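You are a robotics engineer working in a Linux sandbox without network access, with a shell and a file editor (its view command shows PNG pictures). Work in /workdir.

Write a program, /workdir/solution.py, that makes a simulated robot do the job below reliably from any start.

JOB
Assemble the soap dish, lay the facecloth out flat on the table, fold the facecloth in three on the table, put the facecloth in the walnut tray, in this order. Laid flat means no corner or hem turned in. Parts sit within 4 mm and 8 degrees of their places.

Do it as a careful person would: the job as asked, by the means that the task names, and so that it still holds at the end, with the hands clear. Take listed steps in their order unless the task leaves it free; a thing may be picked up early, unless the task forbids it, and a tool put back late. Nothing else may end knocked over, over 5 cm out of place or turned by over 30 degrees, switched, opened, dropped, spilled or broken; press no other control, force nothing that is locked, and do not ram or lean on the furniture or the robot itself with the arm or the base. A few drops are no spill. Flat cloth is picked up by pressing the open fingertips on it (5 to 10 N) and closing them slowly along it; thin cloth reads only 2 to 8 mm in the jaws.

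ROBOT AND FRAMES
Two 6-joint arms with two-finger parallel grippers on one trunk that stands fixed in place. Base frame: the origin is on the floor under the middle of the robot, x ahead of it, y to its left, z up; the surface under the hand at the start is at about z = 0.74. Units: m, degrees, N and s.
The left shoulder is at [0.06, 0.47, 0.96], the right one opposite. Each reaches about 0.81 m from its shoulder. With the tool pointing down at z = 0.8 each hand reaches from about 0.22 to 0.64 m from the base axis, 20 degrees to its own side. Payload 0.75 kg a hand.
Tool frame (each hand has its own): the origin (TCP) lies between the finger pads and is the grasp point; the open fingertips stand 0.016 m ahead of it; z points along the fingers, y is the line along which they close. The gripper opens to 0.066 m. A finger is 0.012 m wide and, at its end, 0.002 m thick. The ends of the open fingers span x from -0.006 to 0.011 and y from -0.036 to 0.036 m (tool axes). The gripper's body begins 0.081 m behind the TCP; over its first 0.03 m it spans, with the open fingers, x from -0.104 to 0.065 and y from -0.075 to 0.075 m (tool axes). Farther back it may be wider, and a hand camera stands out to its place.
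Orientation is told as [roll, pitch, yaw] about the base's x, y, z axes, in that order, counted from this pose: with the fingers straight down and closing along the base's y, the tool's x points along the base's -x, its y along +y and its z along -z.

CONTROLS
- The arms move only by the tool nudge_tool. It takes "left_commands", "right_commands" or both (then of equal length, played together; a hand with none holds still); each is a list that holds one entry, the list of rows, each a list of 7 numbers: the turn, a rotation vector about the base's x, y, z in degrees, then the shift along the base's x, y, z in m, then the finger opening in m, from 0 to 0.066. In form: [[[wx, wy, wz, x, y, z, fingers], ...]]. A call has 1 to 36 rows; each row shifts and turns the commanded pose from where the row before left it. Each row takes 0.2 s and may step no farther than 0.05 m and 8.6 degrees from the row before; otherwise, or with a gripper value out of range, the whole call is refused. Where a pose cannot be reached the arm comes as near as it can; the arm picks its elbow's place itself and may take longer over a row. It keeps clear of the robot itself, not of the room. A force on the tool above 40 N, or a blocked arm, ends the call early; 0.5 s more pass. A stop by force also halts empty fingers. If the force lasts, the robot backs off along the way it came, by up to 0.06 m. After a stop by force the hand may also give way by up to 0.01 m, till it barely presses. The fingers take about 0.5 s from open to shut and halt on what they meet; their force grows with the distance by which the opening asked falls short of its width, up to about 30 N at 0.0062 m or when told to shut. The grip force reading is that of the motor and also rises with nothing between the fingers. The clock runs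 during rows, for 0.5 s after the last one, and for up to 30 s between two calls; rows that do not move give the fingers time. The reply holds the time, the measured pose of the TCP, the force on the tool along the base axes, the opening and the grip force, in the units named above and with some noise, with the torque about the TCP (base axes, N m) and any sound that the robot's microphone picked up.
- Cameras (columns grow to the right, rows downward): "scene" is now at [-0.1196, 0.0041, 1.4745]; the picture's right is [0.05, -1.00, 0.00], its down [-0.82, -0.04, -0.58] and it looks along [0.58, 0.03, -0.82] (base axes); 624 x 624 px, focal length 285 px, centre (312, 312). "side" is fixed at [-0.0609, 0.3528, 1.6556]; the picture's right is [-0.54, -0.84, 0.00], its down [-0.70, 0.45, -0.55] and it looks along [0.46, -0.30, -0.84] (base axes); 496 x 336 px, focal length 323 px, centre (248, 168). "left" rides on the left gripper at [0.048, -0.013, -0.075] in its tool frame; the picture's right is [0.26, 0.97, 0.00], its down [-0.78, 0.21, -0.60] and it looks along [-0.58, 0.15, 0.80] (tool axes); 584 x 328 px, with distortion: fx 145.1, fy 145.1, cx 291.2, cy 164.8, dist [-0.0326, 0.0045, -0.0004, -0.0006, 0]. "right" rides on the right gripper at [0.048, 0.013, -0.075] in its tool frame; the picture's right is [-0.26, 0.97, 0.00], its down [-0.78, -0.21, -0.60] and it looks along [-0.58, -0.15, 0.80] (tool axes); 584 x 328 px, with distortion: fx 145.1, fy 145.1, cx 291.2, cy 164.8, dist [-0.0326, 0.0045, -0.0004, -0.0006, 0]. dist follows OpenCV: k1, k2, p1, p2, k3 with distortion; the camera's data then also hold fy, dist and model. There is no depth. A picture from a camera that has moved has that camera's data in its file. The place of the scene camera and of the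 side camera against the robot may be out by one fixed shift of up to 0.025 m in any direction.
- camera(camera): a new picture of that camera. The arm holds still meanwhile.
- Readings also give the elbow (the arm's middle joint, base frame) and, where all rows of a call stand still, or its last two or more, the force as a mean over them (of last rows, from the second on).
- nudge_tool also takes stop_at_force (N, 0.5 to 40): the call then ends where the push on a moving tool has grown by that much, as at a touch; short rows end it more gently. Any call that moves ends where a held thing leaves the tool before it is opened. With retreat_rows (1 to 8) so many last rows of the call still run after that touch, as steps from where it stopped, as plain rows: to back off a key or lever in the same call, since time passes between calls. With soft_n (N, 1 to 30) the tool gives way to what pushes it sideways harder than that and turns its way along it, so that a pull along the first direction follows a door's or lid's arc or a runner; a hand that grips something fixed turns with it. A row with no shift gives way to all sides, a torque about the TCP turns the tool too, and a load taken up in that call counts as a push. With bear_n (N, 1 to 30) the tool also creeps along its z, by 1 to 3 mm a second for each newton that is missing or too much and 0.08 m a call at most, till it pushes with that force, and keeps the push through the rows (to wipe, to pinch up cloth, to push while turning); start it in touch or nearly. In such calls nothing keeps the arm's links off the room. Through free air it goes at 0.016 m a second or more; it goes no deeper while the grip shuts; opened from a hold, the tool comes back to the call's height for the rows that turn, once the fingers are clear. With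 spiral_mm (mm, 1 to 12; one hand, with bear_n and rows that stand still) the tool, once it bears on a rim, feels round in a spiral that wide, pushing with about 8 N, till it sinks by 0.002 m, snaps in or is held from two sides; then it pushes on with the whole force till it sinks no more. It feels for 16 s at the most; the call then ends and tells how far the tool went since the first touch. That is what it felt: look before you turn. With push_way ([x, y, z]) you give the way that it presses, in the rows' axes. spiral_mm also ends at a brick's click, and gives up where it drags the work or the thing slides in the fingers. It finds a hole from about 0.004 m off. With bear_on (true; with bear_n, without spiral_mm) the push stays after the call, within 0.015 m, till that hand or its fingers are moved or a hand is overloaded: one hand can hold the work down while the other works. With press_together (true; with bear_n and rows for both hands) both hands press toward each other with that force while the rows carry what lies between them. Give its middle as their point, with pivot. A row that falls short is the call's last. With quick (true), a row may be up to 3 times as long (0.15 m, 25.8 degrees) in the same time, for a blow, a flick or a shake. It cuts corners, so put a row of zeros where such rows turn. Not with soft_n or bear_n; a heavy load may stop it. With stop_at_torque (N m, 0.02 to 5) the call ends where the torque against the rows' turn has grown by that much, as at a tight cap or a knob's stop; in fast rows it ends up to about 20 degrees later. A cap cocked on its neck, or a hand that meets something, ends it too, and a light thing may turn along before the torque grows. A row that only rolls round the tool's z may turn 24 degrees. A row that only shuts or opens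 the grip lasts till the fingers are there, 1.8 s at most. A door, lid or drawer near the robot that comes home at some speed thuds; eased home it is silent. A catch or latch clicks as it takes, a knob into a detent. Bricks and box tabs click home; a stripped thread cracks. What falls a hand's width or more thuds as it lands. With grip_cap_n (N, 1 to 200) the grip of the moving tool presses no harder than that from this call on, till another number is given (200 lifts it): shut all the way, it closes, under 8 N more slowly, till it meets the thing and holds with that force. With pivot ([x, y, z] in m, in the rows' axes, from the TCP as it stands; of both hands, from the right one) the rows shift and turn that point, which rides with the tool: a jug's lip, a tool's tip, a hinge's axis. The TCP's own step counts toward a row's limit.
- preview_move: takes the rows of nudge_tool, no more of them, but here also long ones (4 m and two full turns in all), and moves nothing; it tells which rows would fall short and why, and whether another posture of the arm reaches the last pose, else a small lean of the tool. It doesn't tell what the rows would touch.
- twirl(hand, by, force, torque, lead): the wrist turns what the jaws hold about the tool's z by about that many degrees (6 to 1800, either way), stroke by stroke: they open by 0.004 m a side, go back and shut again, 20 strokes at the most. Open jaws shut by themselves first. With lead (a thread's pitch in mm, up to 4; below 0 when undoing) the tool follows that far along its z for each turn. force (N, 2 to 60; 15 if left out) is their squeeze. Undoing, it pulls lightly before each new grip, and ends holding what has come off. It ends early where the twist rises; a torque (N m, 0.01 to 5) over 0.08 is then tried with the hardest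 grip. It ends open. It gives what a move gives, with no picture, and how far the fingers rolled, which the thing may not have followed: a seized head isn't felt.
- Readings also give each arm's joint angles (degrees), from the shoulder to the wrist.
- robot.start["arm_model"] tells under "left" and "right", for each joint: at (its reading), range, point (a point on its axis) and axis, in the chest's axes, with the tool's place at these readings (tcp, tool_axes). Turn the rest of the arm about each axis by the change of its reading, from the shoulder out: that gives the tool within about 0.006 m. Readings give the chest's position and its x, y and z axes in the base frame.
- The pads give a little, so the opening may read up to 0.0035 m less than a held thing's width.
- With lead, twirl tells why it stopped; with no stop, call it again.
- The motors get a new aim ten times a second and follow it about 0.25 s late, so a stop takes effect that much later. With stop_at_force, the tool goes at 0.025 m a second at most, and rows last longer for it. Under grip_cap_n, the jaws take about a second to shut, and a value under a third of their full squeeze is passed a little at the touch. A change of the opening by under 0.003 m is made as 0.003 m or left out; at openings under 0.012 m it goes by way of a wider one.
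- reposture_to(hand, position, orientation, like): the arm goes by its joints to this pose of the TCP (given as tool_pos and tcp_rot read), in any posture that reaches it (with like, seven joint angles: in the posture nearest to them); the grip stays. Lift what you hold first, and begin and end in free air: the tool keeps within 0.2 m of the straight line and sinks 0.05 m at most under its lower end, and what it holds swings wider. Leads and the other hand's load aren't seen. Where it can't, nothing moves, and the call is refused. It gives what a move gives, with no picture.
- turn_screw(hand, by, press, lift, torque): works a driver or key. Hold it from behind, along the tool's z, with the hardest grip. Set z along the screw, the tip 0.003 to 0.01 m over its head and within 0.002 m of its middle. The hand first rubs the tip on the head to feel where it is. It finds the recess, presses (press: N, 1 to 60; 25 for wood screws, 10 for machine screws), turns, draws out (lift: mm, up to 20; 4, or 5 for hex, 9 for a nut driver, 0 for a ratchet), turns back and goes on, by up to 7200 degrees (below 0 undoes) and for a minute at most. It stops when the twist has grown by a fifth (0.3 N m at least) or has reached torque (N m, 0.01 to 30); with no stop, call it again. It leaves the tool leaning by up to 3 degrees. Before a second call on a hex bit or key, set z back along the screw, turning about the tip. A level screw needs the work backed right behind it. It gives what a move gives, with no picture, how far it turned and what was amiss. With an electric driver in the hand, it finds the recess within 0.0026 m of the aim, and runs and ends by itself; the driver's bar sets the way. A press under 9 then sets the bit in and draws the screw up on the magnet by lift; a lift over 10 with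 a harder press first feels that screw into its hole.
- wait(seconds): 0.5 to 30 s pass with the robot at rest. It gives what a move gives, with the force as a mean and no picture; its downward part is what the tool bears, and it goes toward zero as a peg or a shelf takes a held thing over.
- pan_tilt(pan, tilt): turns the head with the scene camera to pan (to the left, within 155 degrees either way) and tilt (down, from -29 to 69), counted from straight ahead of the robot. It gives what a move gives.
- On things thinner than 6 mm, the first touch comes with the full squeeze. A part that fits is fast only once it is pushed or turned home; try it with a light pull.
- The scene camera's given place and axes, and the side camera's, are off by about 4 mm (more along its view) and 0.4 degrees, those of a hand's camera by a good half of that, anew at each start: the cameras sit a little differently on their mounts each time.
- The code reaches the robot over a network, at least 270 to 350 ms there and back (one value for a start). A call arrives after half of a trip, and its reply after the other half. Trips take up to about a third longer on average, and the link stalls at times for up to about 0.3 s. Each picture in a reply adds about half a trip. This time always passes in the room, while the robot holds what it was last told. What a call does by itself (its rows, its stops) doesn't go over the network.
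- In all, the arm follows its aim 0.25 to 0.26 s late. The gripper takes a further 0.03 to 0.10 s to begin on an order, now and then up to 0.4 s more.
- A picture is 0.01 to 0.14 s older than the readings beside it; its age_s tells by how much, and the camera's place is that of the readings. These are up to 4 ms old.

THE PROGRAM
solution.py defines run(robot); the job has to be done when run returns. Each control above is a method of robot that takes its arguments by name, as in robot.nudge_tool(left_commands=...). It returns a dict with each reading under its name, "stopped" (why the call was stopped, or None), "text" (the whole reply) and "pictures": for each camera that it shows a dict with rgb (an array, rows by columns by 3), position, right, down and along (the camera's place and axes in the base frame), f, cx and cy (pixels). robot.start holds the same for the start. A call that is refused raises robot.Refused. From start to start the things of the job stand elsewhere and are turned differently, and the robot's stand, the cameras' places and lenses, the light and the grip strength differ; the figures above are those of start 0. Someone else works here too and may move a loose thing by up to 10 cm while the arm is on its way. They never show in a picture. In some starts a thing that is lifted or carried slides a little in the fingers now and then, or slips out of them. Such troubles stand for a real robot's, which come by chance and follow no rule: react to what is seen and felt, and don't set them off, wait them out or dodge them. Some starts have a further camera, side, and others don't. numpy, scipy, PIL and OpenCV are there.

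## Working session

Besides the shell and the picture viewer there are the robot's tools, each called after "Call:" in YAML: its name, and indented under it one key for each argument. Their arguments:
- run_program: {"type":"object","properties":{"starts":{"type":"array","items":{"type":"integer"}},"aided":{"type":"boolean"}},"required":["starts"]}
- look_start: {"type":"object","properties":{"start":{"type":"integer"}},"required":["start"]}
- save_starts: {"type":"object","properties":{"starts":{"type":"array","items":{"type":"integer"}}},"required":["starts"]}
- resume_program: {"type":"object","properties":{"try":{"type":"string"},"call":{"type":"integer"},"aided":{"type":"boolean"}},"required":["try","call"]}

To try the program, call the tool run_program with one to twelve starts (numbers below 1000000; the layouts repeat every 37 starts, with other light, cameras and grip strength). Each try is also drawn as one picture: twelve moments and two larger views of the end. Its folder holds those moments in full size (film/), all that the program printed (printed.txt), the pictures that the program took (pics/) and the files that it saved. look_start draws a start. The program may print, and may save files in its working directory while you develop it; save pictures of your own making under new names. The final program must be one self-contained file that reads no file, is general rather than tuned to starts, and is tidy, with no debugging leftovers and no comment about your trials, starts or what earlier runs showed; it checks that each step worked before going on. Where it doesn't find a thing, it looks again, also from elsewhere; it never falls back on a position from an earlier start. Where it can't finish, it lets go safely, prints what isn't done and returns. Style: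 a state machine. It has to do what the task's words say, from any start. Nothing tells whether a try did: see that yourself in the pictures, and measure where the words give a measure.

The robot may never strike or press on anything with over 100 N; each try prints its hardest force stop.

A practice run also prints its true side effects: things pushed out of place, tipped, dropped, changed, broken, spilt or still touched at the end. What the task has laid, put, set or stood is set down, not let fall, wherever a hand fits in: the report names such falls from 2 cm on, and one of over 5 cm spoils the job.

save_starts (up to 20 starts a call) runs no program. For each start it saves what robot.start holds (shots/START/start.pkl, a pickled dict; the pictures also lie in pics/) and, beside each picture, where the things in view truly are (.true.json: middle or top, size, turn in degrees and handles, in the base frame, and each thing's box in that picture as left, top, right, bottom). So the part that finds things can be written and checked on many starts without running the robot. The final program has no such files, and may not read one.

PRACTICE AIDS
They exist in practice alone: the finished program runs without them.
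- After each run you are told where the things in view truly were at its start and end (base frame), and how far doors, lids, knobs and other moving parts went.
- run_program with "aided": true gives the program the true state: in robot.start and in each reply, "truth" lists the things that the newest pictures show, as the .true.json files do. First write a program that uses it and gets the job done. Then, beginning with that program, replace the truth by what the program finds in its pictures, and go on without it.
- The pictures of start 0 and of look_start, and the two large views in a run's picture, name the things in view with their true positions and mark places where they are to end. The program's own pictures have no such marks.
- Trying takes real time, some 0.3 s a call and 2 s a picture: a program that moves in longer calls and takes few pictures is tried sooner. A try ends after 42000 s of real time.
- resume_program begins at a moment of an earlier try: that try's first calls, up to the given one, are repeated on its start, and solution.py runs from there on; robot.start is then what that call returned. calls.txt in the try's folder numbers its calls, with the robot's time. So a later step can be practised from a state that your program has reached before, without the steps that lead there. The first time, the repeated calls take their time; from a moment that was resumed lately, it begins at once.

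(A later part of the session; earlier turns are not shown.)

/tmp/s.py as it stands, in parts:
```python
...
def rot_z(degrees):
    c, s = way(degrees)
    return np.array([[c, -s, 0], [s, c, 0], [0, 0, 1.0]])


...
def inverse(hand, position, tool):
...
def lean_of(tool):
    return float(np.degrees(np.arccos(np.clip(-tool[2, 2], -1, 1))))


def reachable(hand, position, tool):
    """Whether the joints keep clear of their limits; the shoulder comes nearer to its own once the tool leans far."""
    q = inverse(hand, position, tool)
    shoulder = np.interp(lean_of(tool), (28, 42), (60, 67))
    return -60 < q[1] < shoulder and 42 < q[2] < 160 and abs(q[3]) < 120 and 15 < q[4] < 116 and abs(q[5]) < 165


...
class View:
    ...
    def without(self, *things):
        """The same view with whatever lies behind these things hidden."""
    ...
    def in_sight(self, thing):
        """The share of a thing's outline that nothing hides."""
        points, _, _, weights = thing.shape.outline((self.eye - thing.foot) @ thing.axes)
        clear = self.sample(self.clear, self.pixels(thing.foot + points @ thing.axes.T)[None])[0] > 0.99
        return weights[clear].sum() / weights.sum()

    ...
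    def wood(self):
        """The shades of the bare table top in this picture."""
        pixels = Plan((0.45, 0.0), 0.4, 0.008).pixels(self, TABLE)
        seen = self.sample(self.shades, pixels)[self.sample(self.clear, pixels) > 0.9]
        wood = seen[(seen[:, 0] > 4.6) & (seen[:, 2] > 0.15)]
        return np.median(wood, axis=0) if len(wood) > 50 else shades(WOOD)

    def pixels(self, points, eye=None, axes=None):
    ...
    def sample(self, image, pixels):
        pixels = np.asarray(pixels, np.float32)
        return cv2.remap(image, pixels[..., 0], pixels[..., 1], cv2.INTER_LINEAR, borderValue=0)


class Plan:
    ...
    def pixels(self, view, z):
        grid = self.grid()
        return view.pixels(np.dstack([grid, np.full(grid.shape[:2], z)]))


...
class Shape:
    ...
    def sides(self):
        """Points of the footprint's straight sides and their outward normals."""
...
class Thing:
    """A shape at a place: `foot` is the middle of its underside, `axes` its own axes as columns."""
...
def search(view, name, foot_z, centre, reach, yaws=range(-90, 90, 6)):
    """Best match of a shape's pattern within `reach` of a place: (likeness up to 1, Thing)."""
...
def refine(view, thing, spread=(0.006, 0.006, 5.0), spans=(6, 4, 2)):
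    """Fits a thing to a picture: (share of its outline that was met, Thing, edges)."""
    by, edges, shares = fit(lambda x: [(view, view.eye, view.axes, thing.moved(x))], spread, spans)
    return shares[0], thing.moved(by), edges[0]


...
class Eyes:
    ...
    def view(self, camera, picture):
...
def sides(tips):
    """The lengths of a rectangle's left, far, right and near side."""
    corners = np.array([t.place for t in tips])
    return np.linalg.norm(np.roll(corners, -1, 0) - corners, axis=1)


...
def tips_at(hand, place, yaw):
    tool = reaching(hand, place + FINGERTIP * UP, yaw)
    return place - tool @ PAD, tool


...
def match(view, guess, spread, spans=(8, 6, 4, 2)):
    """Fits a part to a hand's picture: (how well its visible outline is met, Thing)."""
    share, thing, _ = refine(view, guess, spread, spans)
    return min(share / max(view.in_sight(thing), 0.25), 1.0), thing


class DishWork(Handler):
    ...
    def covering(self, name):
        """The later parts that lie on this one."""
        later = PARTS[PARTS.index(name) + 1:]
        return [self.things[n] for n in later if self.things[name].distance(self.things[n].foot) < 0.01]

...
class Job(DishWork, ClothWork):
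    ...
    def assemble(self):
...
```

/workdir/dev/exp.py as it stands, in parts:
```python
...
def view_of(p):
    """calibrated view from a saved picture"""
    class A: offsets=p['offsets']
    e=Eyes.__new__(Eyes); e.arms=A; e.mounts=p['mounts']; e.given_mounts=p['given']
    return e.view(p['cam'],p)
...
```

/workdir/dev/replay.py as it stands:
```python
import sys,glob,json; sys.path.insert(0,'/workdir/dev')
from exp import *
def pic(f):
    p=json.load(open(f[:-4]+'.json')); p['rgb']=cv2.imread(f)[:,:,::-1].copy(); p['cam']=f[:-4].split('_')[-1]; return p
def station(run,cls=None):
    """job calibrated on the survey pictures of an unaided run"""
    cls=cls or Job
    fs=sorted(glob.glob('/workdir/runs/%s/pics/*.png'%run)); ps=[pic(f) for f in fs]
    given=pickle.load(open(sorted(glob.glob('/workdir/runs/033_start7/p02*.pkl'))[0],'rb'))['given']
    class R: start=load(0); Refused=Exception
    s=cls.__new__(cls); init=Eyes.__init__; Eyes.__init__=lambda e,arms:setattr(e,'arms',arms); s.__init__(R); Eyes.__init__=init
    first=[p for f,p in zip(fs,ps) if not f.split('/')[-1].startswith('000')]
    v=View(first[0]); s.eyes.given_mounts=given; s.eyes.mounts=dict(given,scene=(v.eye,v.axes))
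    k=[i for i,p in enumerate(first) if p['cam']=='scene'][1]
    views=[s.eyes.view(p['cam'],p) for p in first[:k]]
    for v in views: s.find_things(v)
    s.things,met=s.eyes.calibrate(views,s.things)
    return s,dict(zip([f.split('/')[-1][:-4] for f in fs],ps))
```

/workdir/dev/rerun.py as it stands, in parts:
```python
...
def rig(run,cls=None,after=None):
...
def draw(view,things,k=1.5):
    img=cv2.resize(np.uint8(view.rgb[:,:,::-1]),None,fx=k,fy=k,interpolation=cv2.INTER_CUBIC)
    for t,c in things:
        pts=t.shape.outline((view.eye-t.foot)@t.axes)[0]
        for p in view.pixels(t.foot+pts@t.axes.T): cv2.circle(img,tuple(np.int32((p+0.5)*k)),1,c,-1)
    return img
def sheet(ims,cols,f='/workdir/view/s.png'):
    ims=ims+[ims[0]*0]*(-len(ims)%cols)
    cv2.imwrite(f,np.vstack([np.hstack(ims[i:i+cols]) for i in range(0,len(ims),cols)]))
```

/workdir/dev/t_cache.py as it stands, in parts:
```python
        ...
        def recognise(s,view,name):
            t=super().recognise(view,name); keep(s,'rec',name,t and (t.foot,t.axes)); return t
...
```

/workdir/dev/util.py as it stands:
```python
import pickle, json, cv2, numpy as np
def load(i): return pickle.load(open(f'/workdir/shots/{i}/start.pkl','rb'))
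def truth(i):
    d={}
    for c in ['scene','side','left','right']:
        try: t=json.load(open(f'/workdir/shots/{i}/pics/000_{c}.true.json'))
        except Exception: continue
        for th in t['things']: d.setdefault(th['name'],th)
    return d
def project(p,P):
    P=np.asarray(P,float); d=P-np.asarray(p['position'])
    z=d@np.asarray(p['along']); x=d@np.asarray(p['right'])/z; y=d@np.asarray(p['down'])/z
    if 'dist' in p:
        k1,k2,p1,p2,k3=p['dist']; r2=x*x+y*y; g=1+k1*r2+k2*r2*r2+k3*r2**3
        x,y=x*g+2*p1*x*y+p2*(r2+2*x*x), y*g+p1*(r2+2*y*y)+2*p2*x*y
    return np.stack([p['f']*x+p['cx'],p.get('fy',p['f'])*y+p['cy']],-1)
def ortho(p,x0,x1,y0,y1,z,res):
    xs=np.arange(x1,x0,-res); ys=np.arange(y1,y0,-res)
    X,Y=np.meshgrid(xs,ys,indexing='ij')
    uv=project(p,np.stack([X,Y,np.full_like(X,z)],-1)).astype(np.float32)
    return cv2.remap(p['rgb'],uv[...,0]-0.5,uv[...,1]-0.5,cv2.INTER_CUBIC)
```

```bash
cd /workdir && python3 - <<'E'
import glob,cv2,numpy as np
ims=[]
for k in '061 065 068 074 078 082 091 095 104 108 117 121 130 133 142 146 155 158 164 170 177 227 233 239'.split():
    im=cv2.imread('runs/065_start420/pics/%s_left.png'%k)[:300,110:490].copy(); cv2.putText(im,k,(3,20),0,0.7,(0,0,255),2); ims.append(im)
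ims+=[ims[0]*0]
cv2.imwrite('view/s.png',np.vstack([np.hstack(ims[i:i+5]) for i in range(0,25,5)]))
E
cd dev; cat > t_re.py <<'E'
from rerun import *
s=rig(sys.argv[1])
try:
    for i in range(18):
        print('== assemble',s.queue[0]); r=s.assemble()
        if r!='assemble': print(r); break
except Out as e: print(e)
E
python3 t_re.py 065_start420 | grep -v "  off "
```

```text
== assemble 022_left
      dish [298.6 115.6 745.8] yaw 5.3 tilt 0.1 quality 0.91
      rack [289.9 215.3 746.5] yaw 5.2 tilt 0.1 quality 0.98
      rack [290.  215.2 746.3] yaw 5.3 tilt 0.1 quality 0.98
      dish again [ 0.1  0.  -0. ] 0.31 of 0.32
== assemble 061_left
      rack [297.  113.3 752.3] yaw 5.9 tilt 0.2 quality 1.00
      dish round rack [298.  113.6 745.8] yaw 5.5 quality 0.73
      soap [281.9 299.8 750.7] yaw 5.1 tilt 12.3 quality 0.71
      soap [282.8 303.6 746.6] yaw 5.3 tilt 0.0 quality 0.97
== assemble 074_left
      rack [296.9 113.3 752. ] yaw 5.8 tilt 0.1 quality 0.99
      dish round rack [297.9 113.5 745.8] yaw 5.4 quality 0.70
      soap [281.9 299.7 751.1] yaw 5.4 tilt 12.6 quality 0.70
      soap [282.7 303.3 746.6] yaw 5.4 tilt 0.0 quality 0.85
== assemble 088_left
      rack [296.7 113.6 751.1] yaw 5.9 tilt 0.1 quality 0.90
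      dish round rack [297.7 113.7 745.8] yaw 5.5 quality 0.62
      soap [280.2 301.5 751.3] yaw 4.8 tilt 4.1 quality 0.80
      soap [282.1 302.9 746.5] yaw 4.9 tilt 0.0 quality 0.96
== assemble 101_left
      rack [296.8 113.4 751.3] yaw 5.9 tilt 0.1 quality 0.91
      dish round rack [297.8 113.6 745.8] yaw 5.7 quality 0.43
      soap [281.7 299.8 751.5] yaw 5.2 tilt 12.7 quality 0.68
      soap [283.1 303.8 746.3] yaw 5.4 tilt 0.0 quality 0.61
== assemble 114_left
      rack [296.7 113.5 751. ] yaw 5.9 tilt 0.1 quality 0.88
      dish round rack [297.8 113.6 745.8] yaw 5.7 quality 0.48
      soap [281.8 299.7 751.2] yaw 5.4 tilt 13.1 quality 0.66
      soap [282.7 303.7 746.6] yaw 5.5 tilt 0.0 quality 0.87
== assemble 126_left
      rack [296.9 113.1 751.9] yaw 5.9 tilt 0.1 quality 0.98
      dish round rack [298.  113.3 745.8] yaw 5.4 quality 0.70
      soap [281.8 300.  750.7] yaw 5.3 tilt 12.6 quality 0.72
      soap [282.8 303.8 746.5] yaw 5.5 tilt 0.0 quality 0.87
== assemble 139_left
      rack [297.2 113.4 751.9] yaw 5.9 tilt 0.1 quality 1.00
      dish round rack [298.2 113.6 745.8] yaw 5.5 quality 0.73
      soap [282.  300.  750.9] yaw 5.1 tilt 12.9 quality 0.70
      soap [282.7 303.5 746.6] yaw 5.4 tilt 0.0 quality 0.92
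== assemble 151_left
      rack [296.8 113.6 751.5] yaw 5.9 tilt 0.1 quality 0.94
      dish round rack [297.8 113.8 745.8] yaw 5.5 quality 0.62
      soap [281.7 299.7 751.7] yaw 5.2 tilt 12.6 quality 0.61
      soap [282.6 303.6 746.6] yaw 5.3 tilt 0.0 quality 0.93
== assemble 164_left
      rack [297.  113.3 751.7] yaw 5.8 tilt 0.0 quality 0.94
      dish round rack [298.  113.5 745.8] yaw 5.5 quality 0.56
      soap [282.2 303.8 746.2] yaw 5.4 tilt 0.0 quality 0.71
      soap [282.4 303.2 746.6] yaw 5.3 tilt 0.0 quality 0.94
      dish again [ 1.1 -0.2  0. ] 0.35 of 0.46
      dish again [1.2 0.1 0. ] 0.37 of 0.47
== assemble 209_left
      soap [298.4 111.5 771.7] yaw 5.2 tilt 0.0 quality 0.76
      rack [296.8 112.9 751.1] yaw 5.7 tilt 0.0 quality 0.98
      dish round rack [298.4 113.3 745.8] yaw 5.4 quality 0.97
flatten
```

View /workdir/view/s.png

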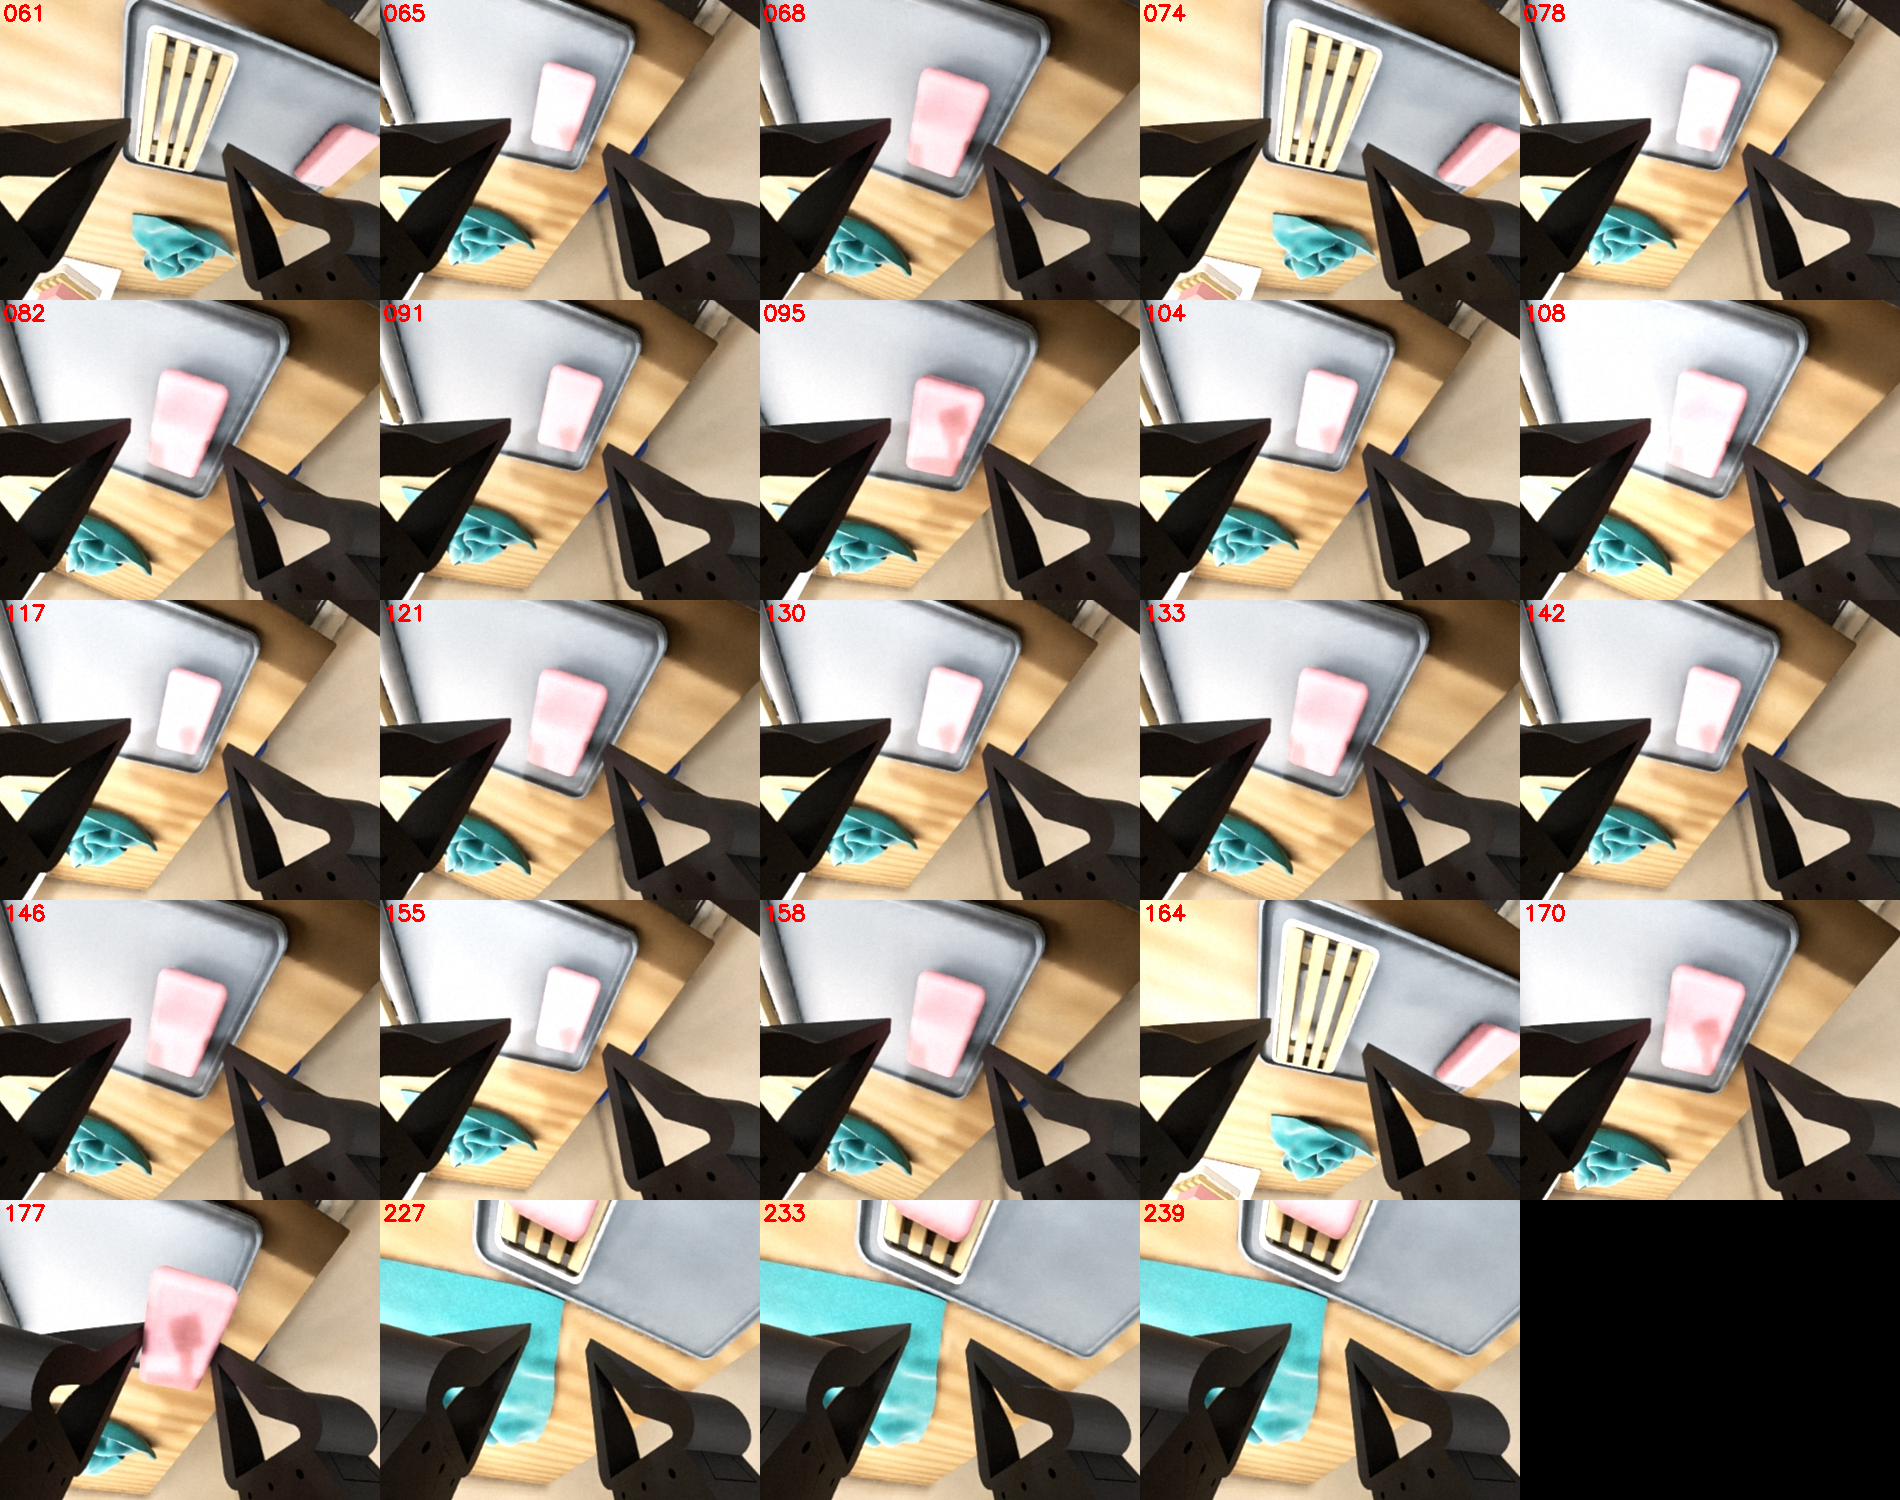

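```bash
cd /workdir/dev && sleep 200; ls -la asm_cache.pkl; cat /tmp/cache.log; cat > cache.py <<'E'
from rerun import *
R=pickle.load(open('/workdir/dev/asm_cache.pkl','rb'))
def job(r,cls=Job):
    s=cls.__new__(cls); s.things={n:Thing(n,*v) for n,v in r['things'].items()}
    v=view_of(dict(pic('/workdir/runs/%s/pics/%s.png'%(r['run'],r['key'])),offsets=r['offsets'],mounts=r['mounts'],given=r['given']))
    return s,v
E
cat > t_stay.py <<'E'
from cache import *
def rim(view,dish):
    p,n=dish.shape.sides(); p=p-0.002*n+dish.shape.size[2]*UP
    px=view.pixels(dish.foot+p@dish.axes.T)[None]
    ok=view.sample(view.clear,px)[0]>0.99
    return (np.log(12+view.sample(view.rgb,px)[0])-view.wood@np.linalg.inv(MIX))[ok,2]
level={}; out=[]
for r in R:
    if r['kind']=='rec' and r['name']=='dish' and r['res']:
        s,v=job(r); d=Thing('dish',*r['res']); b=rim(v.without(*s.covering('dish')),d)
        l=np.median(b) if len(b) else np.nan
        out.append(('rec',r['run'],r['key'],len(b),l,level.get(r['run'],l),np.mean(b>level.get(r['run'],l)-0.25),0,0)); level[r['run']]=l
    if r['kind']=='stay':
        s,v=job(r); v=v.without(*{s.things[r['name']],*s.covering('dish')}); d=s.things['dish']
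        share,f,_=refine(v,d,LYING_FLAT); b=rim(v,f)
        out.append((r['name'],r['run'],r['key'],len(b),np.median(b) if len(b) else np.nan,level[r['run']],np.mean(b>level[r['run']]-0.25),share/max(v.in_sight(d),0.01),np.linalg.norm(f.foot-d.foot)*1000))
for k in ('rec','rack','soap'):
    X=sorted([o for o in out if o[0]==k],key=lambda o:np.nan_to_num(o[6]))
    print(k,len(X))
    for o in X[:14]: print('  %s %s n%d level %.2f was %.2f white %.2f edges %.2f shift %.1f'%o[1:])
    if k!='rec': print('  edges',sorted(round(o[7],2) for o in X)[:20],'n',sorted(o[3] for o in X)[:10],'shift',sorted(round(o[8],1) for o in X)[-14:])
E
ls asm_cache.pkl && python3 t_stay.py 2>&1 | sed 's/np.float64//g'
```

```text
-rw-r--r-- 1 agent agent 608619 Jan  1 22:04 asm_cache.pkl
asm_cache.pkl
numpy/_core/fromnumeric.py:3860: RuntimeWarning: Mean of empty slice.
  return _methods._mean(a, axis=axis, dtype=dtype,
numpy/_core/_methods.py:144: RuntimeWarning: invalid value encountered in scalar divide
  ret = ret.dtype.type(ret / rcount)
rec 189
  062_start267 061_left n11 level -0.68 was 0.50 white 0.00 edges 0.00 shift 0.0
  064_start331 117_left n0 level nan was 0.41 white nan edges 0.00 shift 0.0
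  064_start341 061_left n11 level -0.17 was 0.54 white 0.00 edges 0.00 shift 0.0
  061_start249 062_left n12 level -0.07 was 0.70 white 0.08 edges 0.00 shift 0.0
  065_start409 097_left n28 level 0.15 was 0.43 white 0.18 edges 0.00 shift 0.0
  064_start323 080_left n16 level -0.62 was 0.68 white 0.31 edges 0.00 shift 0.0
  065_start407 088_left n38 level 0.06 was 0.50 white 0.47 edges 0.00 shift 0.0
  064_start323 126_left n17 level -0.78 was -0.62 white 0.59 edges 0.00 shift 0.0
  062_start267 096_left n11 level -0.86 was -0.68 white 0.64 edges 0.00 shift 0.0
  061_start249 023_left n68 level 0.70 was 0.70 white 0.68 edges 0.00 shift 0.0
  064_start323 023_left n68 level 0.68 was 0.68 white 0.68 edges 0.00 shift 0.0
  065_start407 106_left n52 level 0.09 was 0.29 white 0.75 edges 0.00 shift 0.0
  065_start409 110_left n34 level 0.08 was 0.15 white 0.82 edges 0.00 shift 0.0
  061_start252 023_left n67 level 0.70 was 0.70 white 0.84 edges 0.00 shift 0.0
rack 69
  065_start409 045_left n12 level -0.18 was 0.43 white 0.00 edges 0.46 shift 4.5
  065_start409 063_left n23 level 0.07 was 0.43 white 0.00 edges 0.45 shift 4.6
  065_start409 081_left n20 level 0.01 was 0.43 white 0.00 edges 0.41 shift 4.5
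  062_start270 050_left n15 level 0.15 was 0.52 white 0.27 edges 1.00 shift 0.9
  064_start311 043_left n12 level 0.36 was 0.63 white 0.42 edges 0.90 shift 0.1
  061_start249 045_left n19 level -0.50 was 0.70 white 0.42 edges 1.05 shift 1.3
  064_start323 045_left n21 level -0.51 was 0.68 white 0.43 edges 0.96 shift 1.4
  064_start341 044_left n24 level 0.13 was 0.54 white 0.46 edges 1.04 shift 1.3
  062_start267 044_left n23 level -0.12 was 0.50 white 0.48 edges 1.00 shift 1.4
  060_start242 045_left n12 level 0.43 was 0.67 white 0.50 edges 1.12 shift 0.6
  065_start413 044_left n22 level 0.35 was 0.59 white 0.50 edges 1.00 shift 0.1
  061_start251 045_left n22 level 0.38 was 0.62 white 0.55 edges 1.00 shift 0.2
  064_start323 063_left n21 level 0.53 was 0.68 white 0.57 edges 1.00 shift 1.6
  060_start245 045_left n14 level 0.41 was 0.58 white 0.64 edges 1.00 shift 0.3
  edges [(0.41), (0.45), (0.46), (0.78), (0.9), (0.91), (0.95), (0.95), (0.96), (0.96), (1.0), (1.0), (1.0), (1.0), (1.0), (1.0), (1.0), (1.0), (1.0), (1.0)] n [1, 6, 6, 6, 8, 8, 8, 8, 10, 11] shift [(0.8), (0.9), (0.9), (1.3), (1.3), (1.4), (1.4), (1.4), (1.4), (1.6), (1.9), (4.5), (4.5), (4.6)]
soap 69
  060_start245 105_left n0 level nan was 0.52 white nan edges 1.00 shift 1.7
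  064_start323 106_left n0 level nan was -0.62 white nan edges 0.57 shift 2.7
  064_start326 089_left n0 level nan was 0.41 white nan edges 1.00 shift 0.9
  064_start331 089_left n0 level nan was 0.41 white nan edges 1.08 shift 1.4
  065_start416 093_left n0 level nan was 0.55 white nan edges 1.00 shift 1.7
  062_start267 083_left n11 level -1.15 was -0.68 white 0.18 edges 1.04 shift 0.3
  064_start341 083_left n11 level -0.83 was -0.17 white 0.27 edges 1.04 shift 0.7
  065_start420 197_left n3 level -1.35 was 0.33 white 0.33 edges 0.78 shift 1.2
  061_start249 084_left n15 level -0.39 was -0.07 white 0.40 edges 1.08 shift 1.1
  065_start420 184_left n12 level 0.32 was 0.33 white 0.83 edges 0.78 shift 1.1
  061_start251 084_left n14 level 0.39 was 0.47 white 0.93 edges 1.04 shift 0.5
  060_start240 100_left n20 level 0.50 was 0.54 white 0.95 edges 1.00 shift 0.1
  060_start236 083_left n24 level 0.44 was 0.48 white 1.00 edges 1.00 shift 0.7
  060_start237 084_left n19 level 0.55 was 0.59 white 1.00 edges 1.00 shift 0.2
  edges [(0.57), (0.78), (0.78), (0.89), (0.9), (0.93), (0.93), (0.96), (0.96), (0.96), (0.96), (0.96), (0.96), (0.97), (0.97), (0.97), (1.0), (1.0), (1.0), (1.0)] n [0, 0, 0, 0, 0, 3, 4, 7, 11, 11] shift [(0.9), (1.0), (1.1), (1.1), (1.1), (1.1), (1.2), (1.2), (1.2), (1.4), (1.7), (1.7), (1.8), (2.7)]
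```

```bash
cd /workdir/dev && cat > t_mess.py <<'E'
from rerun import *
s,P=station('065_start409')
v=s.eyes.view('left',P['097_left'])
rack=Thing('rack',[0.2839,0.2313,0.7635],rot_z(1)); dish=Thing('dish',[0.2813,0.2365,0.7457],rot_z(2.1))
s.things.update(rack=rack,dish=dish)
r=s.recognise(v,'rack')
ims=[]
for k in (0,1,-1):
    q,t=match(v,Thing('rack',r.foot+k*0.016*r.axes[:,1],r.axes),LYING_ANYHOW); print(k,round(q,2),(t.foot*1000).round(1),round(t.tilt,1))
    q,t=match(v,t,LYING_ANYHOW); print(k,round(q,2),(t.foot*1000).round(1),round(t.tilt,1))
    ims.append(draw(v,[(t,(255,0,0))],2)[:560,220:900])
    if k==-1: s.things['rack']=t
bare=v.without(s.things['rack'])
l,g=search(v,'dish',0.746,dish.foot,0.12); print('search',l,g.foot,g.yaw,match(bare,g,LYING_FLAT)[0])
l,g2=search(bare,'dish',0.746,dish.foot,0.12); print('search bare',l,g2.foot,g2.yaw,match(bare,g2,LYING_FLAT)[0])
q,t=match(bare,dish,LYING_FLAT); print('known',q,t.foot,bare.in_sight(t))
ims.append(draw(v,[(t,(0,0,255)),(g,(0,255,0)),(g2,(255,0,255))],2)[:560,220:900])
sheet(ims,2)
E
python3 t_mess.py
```

```text
      rack [282.8 240.2 768.7] yaw 0.4 tilt 30.6 quality 0.64
0 0.76 [282.6 240.6 770.7] 32.6
0 0.76 [282.6 240.6 770.9] 32.9
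1 0.57 [282.7 254.2 781.8] 34.5
1 0.56 [282.7 254.3 784.6] 37.2
-1 1.0 [282.8 227.1 762. ] 32.5
-1 1.0 [282.8 227.1 762.1] 32.7
search 0.4765431880950928 [0.275 0.346 0.746] 0.0 0.6764195439631884
search bare 0.5076748728752136 [0.278 0.27  0.746] 6.0 0.6470588235294118
known 0.30590217368943357 [0.276 0.239 0.746] 0.5147058823529411
```

View /workdir/view/s.png

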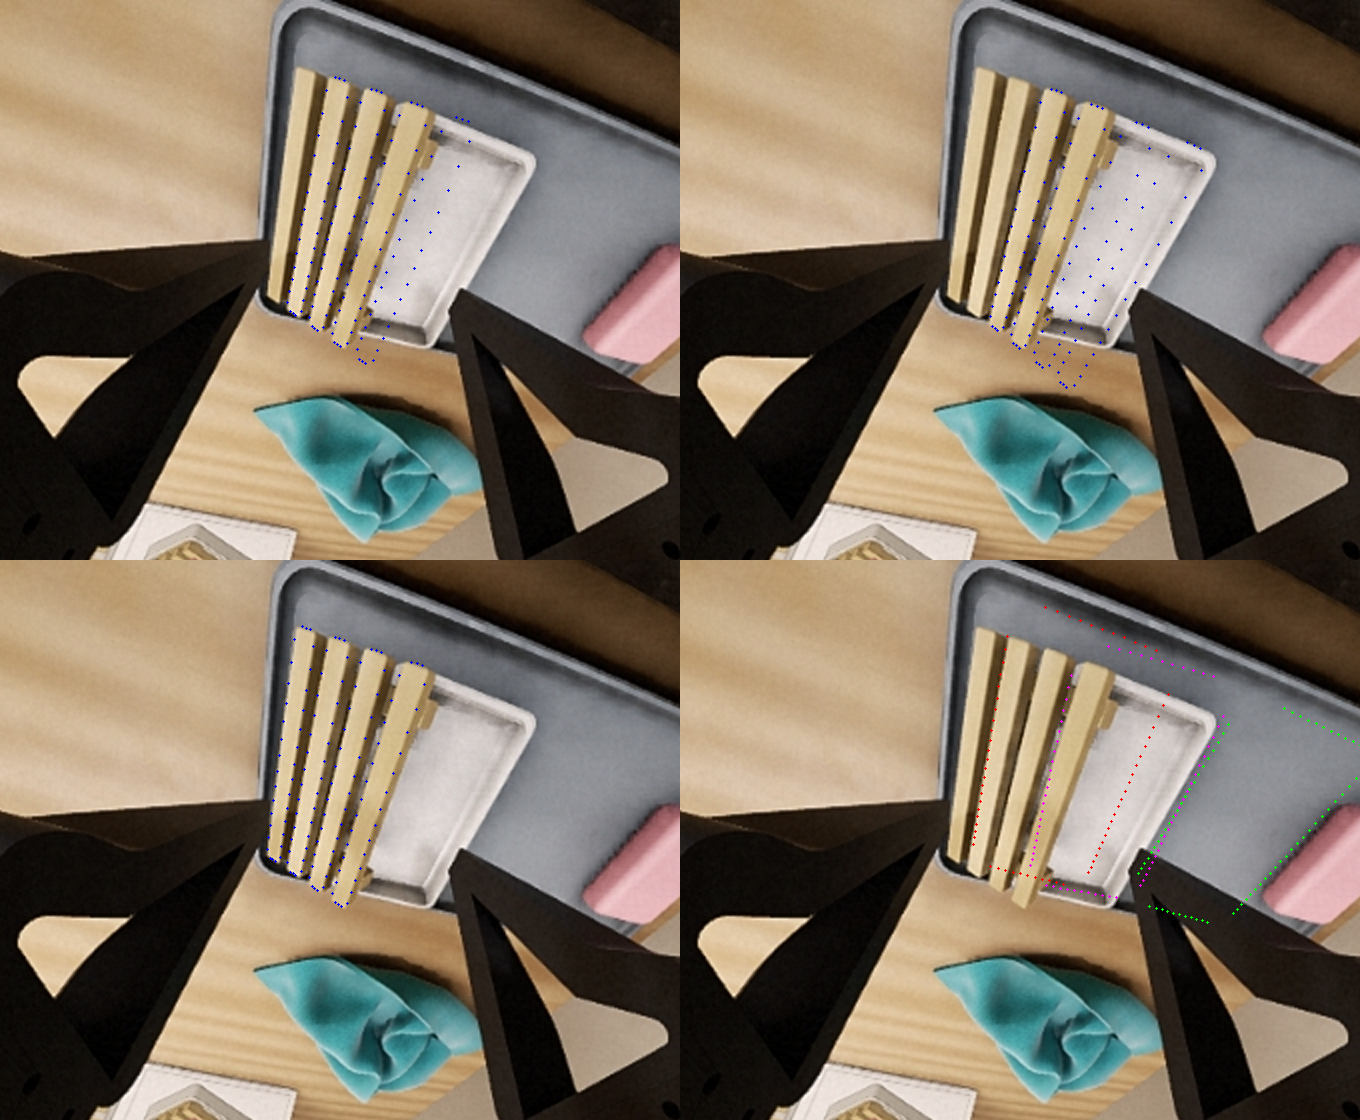

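```bash
cd /workdir/dev && cat > t_reach.py <<'E'
from exp import *
for z in (0.752,0.8,0.9,1.04,1.14):
  for yaw in (0,-60,60):
    row=[]
    for d in (0.2,0.25,0.6,0.64,0.66,0.68,0.70,0.72,0.74):
        pl=at(SHOULDER['left'][:2]+d*way(-60),z); p,t=tips_at('left',pl,yaw)
        ok=reachable('left',pl+FINGERTIP*UP,t)
        row.append('%.2f:%s l%2d w%3d/%3d'%(d,'ok' if ok else 'NO',lean_of(t),inverse('left',p,t)[4],inverse('left',p+max(0.84-z,0)*UP,t)[4]))
    print(z,yaw,' | '.join(row))
E
python3 t_reach.py
```

```text
0.752 0 0.20:ok l 0 w 20/ 45 | 0.25:ok l 0 w 25/ 46 | 0.60:ok l 8 w 63/ 74 | 0.64:ok l20 w 46/ 57 | 0.66:ok l27 w 37/ 47 | 0.68:ok l32 w 32/ 42 | 0.70:ok l37 w 28/ 37 | 0.72:ok l46 w 16/ 24 | 0.74:NO l59 w  1/  4
0.752 -60 0.20:ok l 0 w 20/ 45 | 0.25:ok l 0 w 25/ 46 | 0.60:ok l 8 w 63/ 75 | 0.64:ok l20 w 47/ 58 | 0.66:ok l27 w 38/ 48 | 0.68:ok l32 w 33/ 43 | 0.70:ok l37 w 28/ 38 | 0.72:ok l46 w 16/ 24 | 0.74:NO l59 w  1/  5
0.752 60 0.20:ok l 0 w 19/ 45 | 0.25:ok l 0 w 24/ 45 | 0.60:ok l 8 w 61/ 72 | 0.64:ok l20 w 45/ 56 | 0.66:ok l27 w 36/ 46 | 0.68:ok l32 w 31/ 41 | 0.70:ok l37 w 27/ 36 | 0.72:ok l46 w 15/ 23 | 0.74:NO l59 w  2/  4
0.8 0 0.20:ok l 0 w 34/ 45 | 0.25:ok l 0 w 36/ 46 | 0.60:ok l 6 w 73/ 78 | 0.64:ok l16 w 60/ 66 | 0.66:ok l23 w 53/ 58 | 0.68:ok l29 w 46/ 51 | 0.70:ok l36 w 37/ 41 | 0.72:ok l42 w 28/ 32 | 0.74:ok l51 w 16/ 19
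0.8 -60 0.20:ok l 0 w 34/ 45 | 0.25:ok l 0 w 36/ 46 | 0.60:ok l 6 w 73/ 79 | 0.64:ok l16 w 61/ 67 | 0.66:ok l23 w 54/ 59 | 0.68:ok l29 w 47/ 52 | 0.70:ok l36 w 37/ 42 | 0.72:ok l42 w 28/ 33 | 0.74:ok l51 w 16/ 20
0.8 60 0.20:ok l 0 w 34/ 45 | 0.25:ok l 0 w 36/ 45 | 0.60:ok l 6 w 71/ 77 | 0.64:ok l16 w 59/ 64 | 0.66:ok l23 w 52/ 57 | 0.68:ok l29 w 44/ 49 | 0.70:ok l36 w 35/ 40 | 0.72:ok l42 w 26/ 31 | 0.74:ok l51 w 14/ 18
0.9 0 0.20:ok l 0 w 61/ 61 | 0.25:ok l 0 w 59/ 59 | 0.60:ok l10 w 77/ 77 | 0.64:ok l21 w 64/ 64 | 0.66:ok l27 w 56/ 56 | 0.68:ok l34 w 49/ 49 | 0.70:ok l39 w 41/ 41 | 0.72:ok l45 w 34/ 34 | 0.74:ok l53 w 23/ 23
0.9 -60 0.20:ok l 0 w 61/ 61 | 0.25:ok l 0 w 59/ 59 | 0.60:ok l10 w 78/ 78 | 0.64:ok l21 w 65/ 65 | 0.66:ok l27 w 57/ 57 | 0.68:ok l34 w 49/ 49 | 0.70:ok l39 w 42/ 42 | 0.72:ok l45 w 34/ 34 | 0.74:ok l53 w 23/ 23
0.9 60 0.20:ok l 0 w 61/ 61 | 0.25:ok l 0 w 60/ 60 | 0.60:ok l10 w 76/ 76 | 0.64:ok l21 w 63/ 63 | 0.66:ok l27 w 55/ 55 | 0.68:ok l34 w 47/ 47 | 0.70:ok l39 w 40/ 40 | 0.72:ok l45 w 32/ 32 | 0.74:ok l53 w 21/ 21
1.04 0 0.20:ok l 0 w 91/ 91 | 0.25:ok l 0 w 88/ 88 | 0.60:ok l25 w 74/ 74 | 0.64:ok l36 w 61/ 61 | 0.66:ok l40 w 55/ 55 | 0.68:ok l46 w 47/ 47 | 0.70:ok l53 w 38/ 38 | 0.72:ok l58 w 30/ 30 | 0.74:ok l67 w 19/ 19
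1.04 -60 0.20:ok l 0 w 90/ 90 | 0.25:ok l 0 w 88/ 88 | 0.60:ok l25 w 75/ 75 | 0.64:ok l36 w 62/ 62 | 0.66:ok l40 w 56/ 56 | 0.68:ok l46 w 47/ 47 | 0.70:ok l53 w 39/ 39 | 0.72:ok l58 w 31/ 31 | 0.74:ok l67 w 19/ 19
1.04 60 0.20:ok l 0 w 91/ 91 | 0.25:ok l 0 w 88/ 88 | 0.60:ok l25 w 73/ 73 | 0.64:ok l36 w 60/ 60 | 0.66:ok l40 w 54/ 54 | 0.68:ok l46 w 45/ 45 | 0.70:ok l53 w 37/ 37 | 0.72:ok l58 w 29/ 29 | 0.74:ok l67 w 18/ 18
1.14 0 0.20:ok l 0 w109/109 | 0.25:ok l 0 w107/107 | 0.60:ok l40 w 67/ 67 | 0.64:ok l50 w 52/ 52 | 0.66:ok l55 w 45/ 45 | 0.68:ok l61 w 39/ 39 | 0.70:ok l68 w 28/ 28 | 0.72:ok l75 w 18/ 18 | 0.74:NO l59 w 57/ 57
1.14 -60 0.20:ok l 0 w109/109 | 0.25:ok l 0 w107/107 | 0.60:ok l40 w 67/ 67 | 0.64:ok l50 w 53/ 53 | 0.66:ok l55 w 46/ 46 | 0.68:ok l61 w 39/ 39 | 0.70:ok l68 w 29/ 29 | 0.72:ok l75 w 19/ 19 | 0.74:NO l59 w 57/ 57
1.14 60 0.20:ok l 0 w109/109 | 0.25:ok l 0 w107/107 | 0.60:ok l40 w 65/ 65 | 0.64:ok l50 w 51/ 51 | 0.66:ok l55 w 44/ 44 | 0.68:ok l61 w 37/ 37 | 0.70:ok l68 w 27/ 27 | 0.72:ok l75 w 17/ 17 | 0.74:NO l59 w 57/ 57
```

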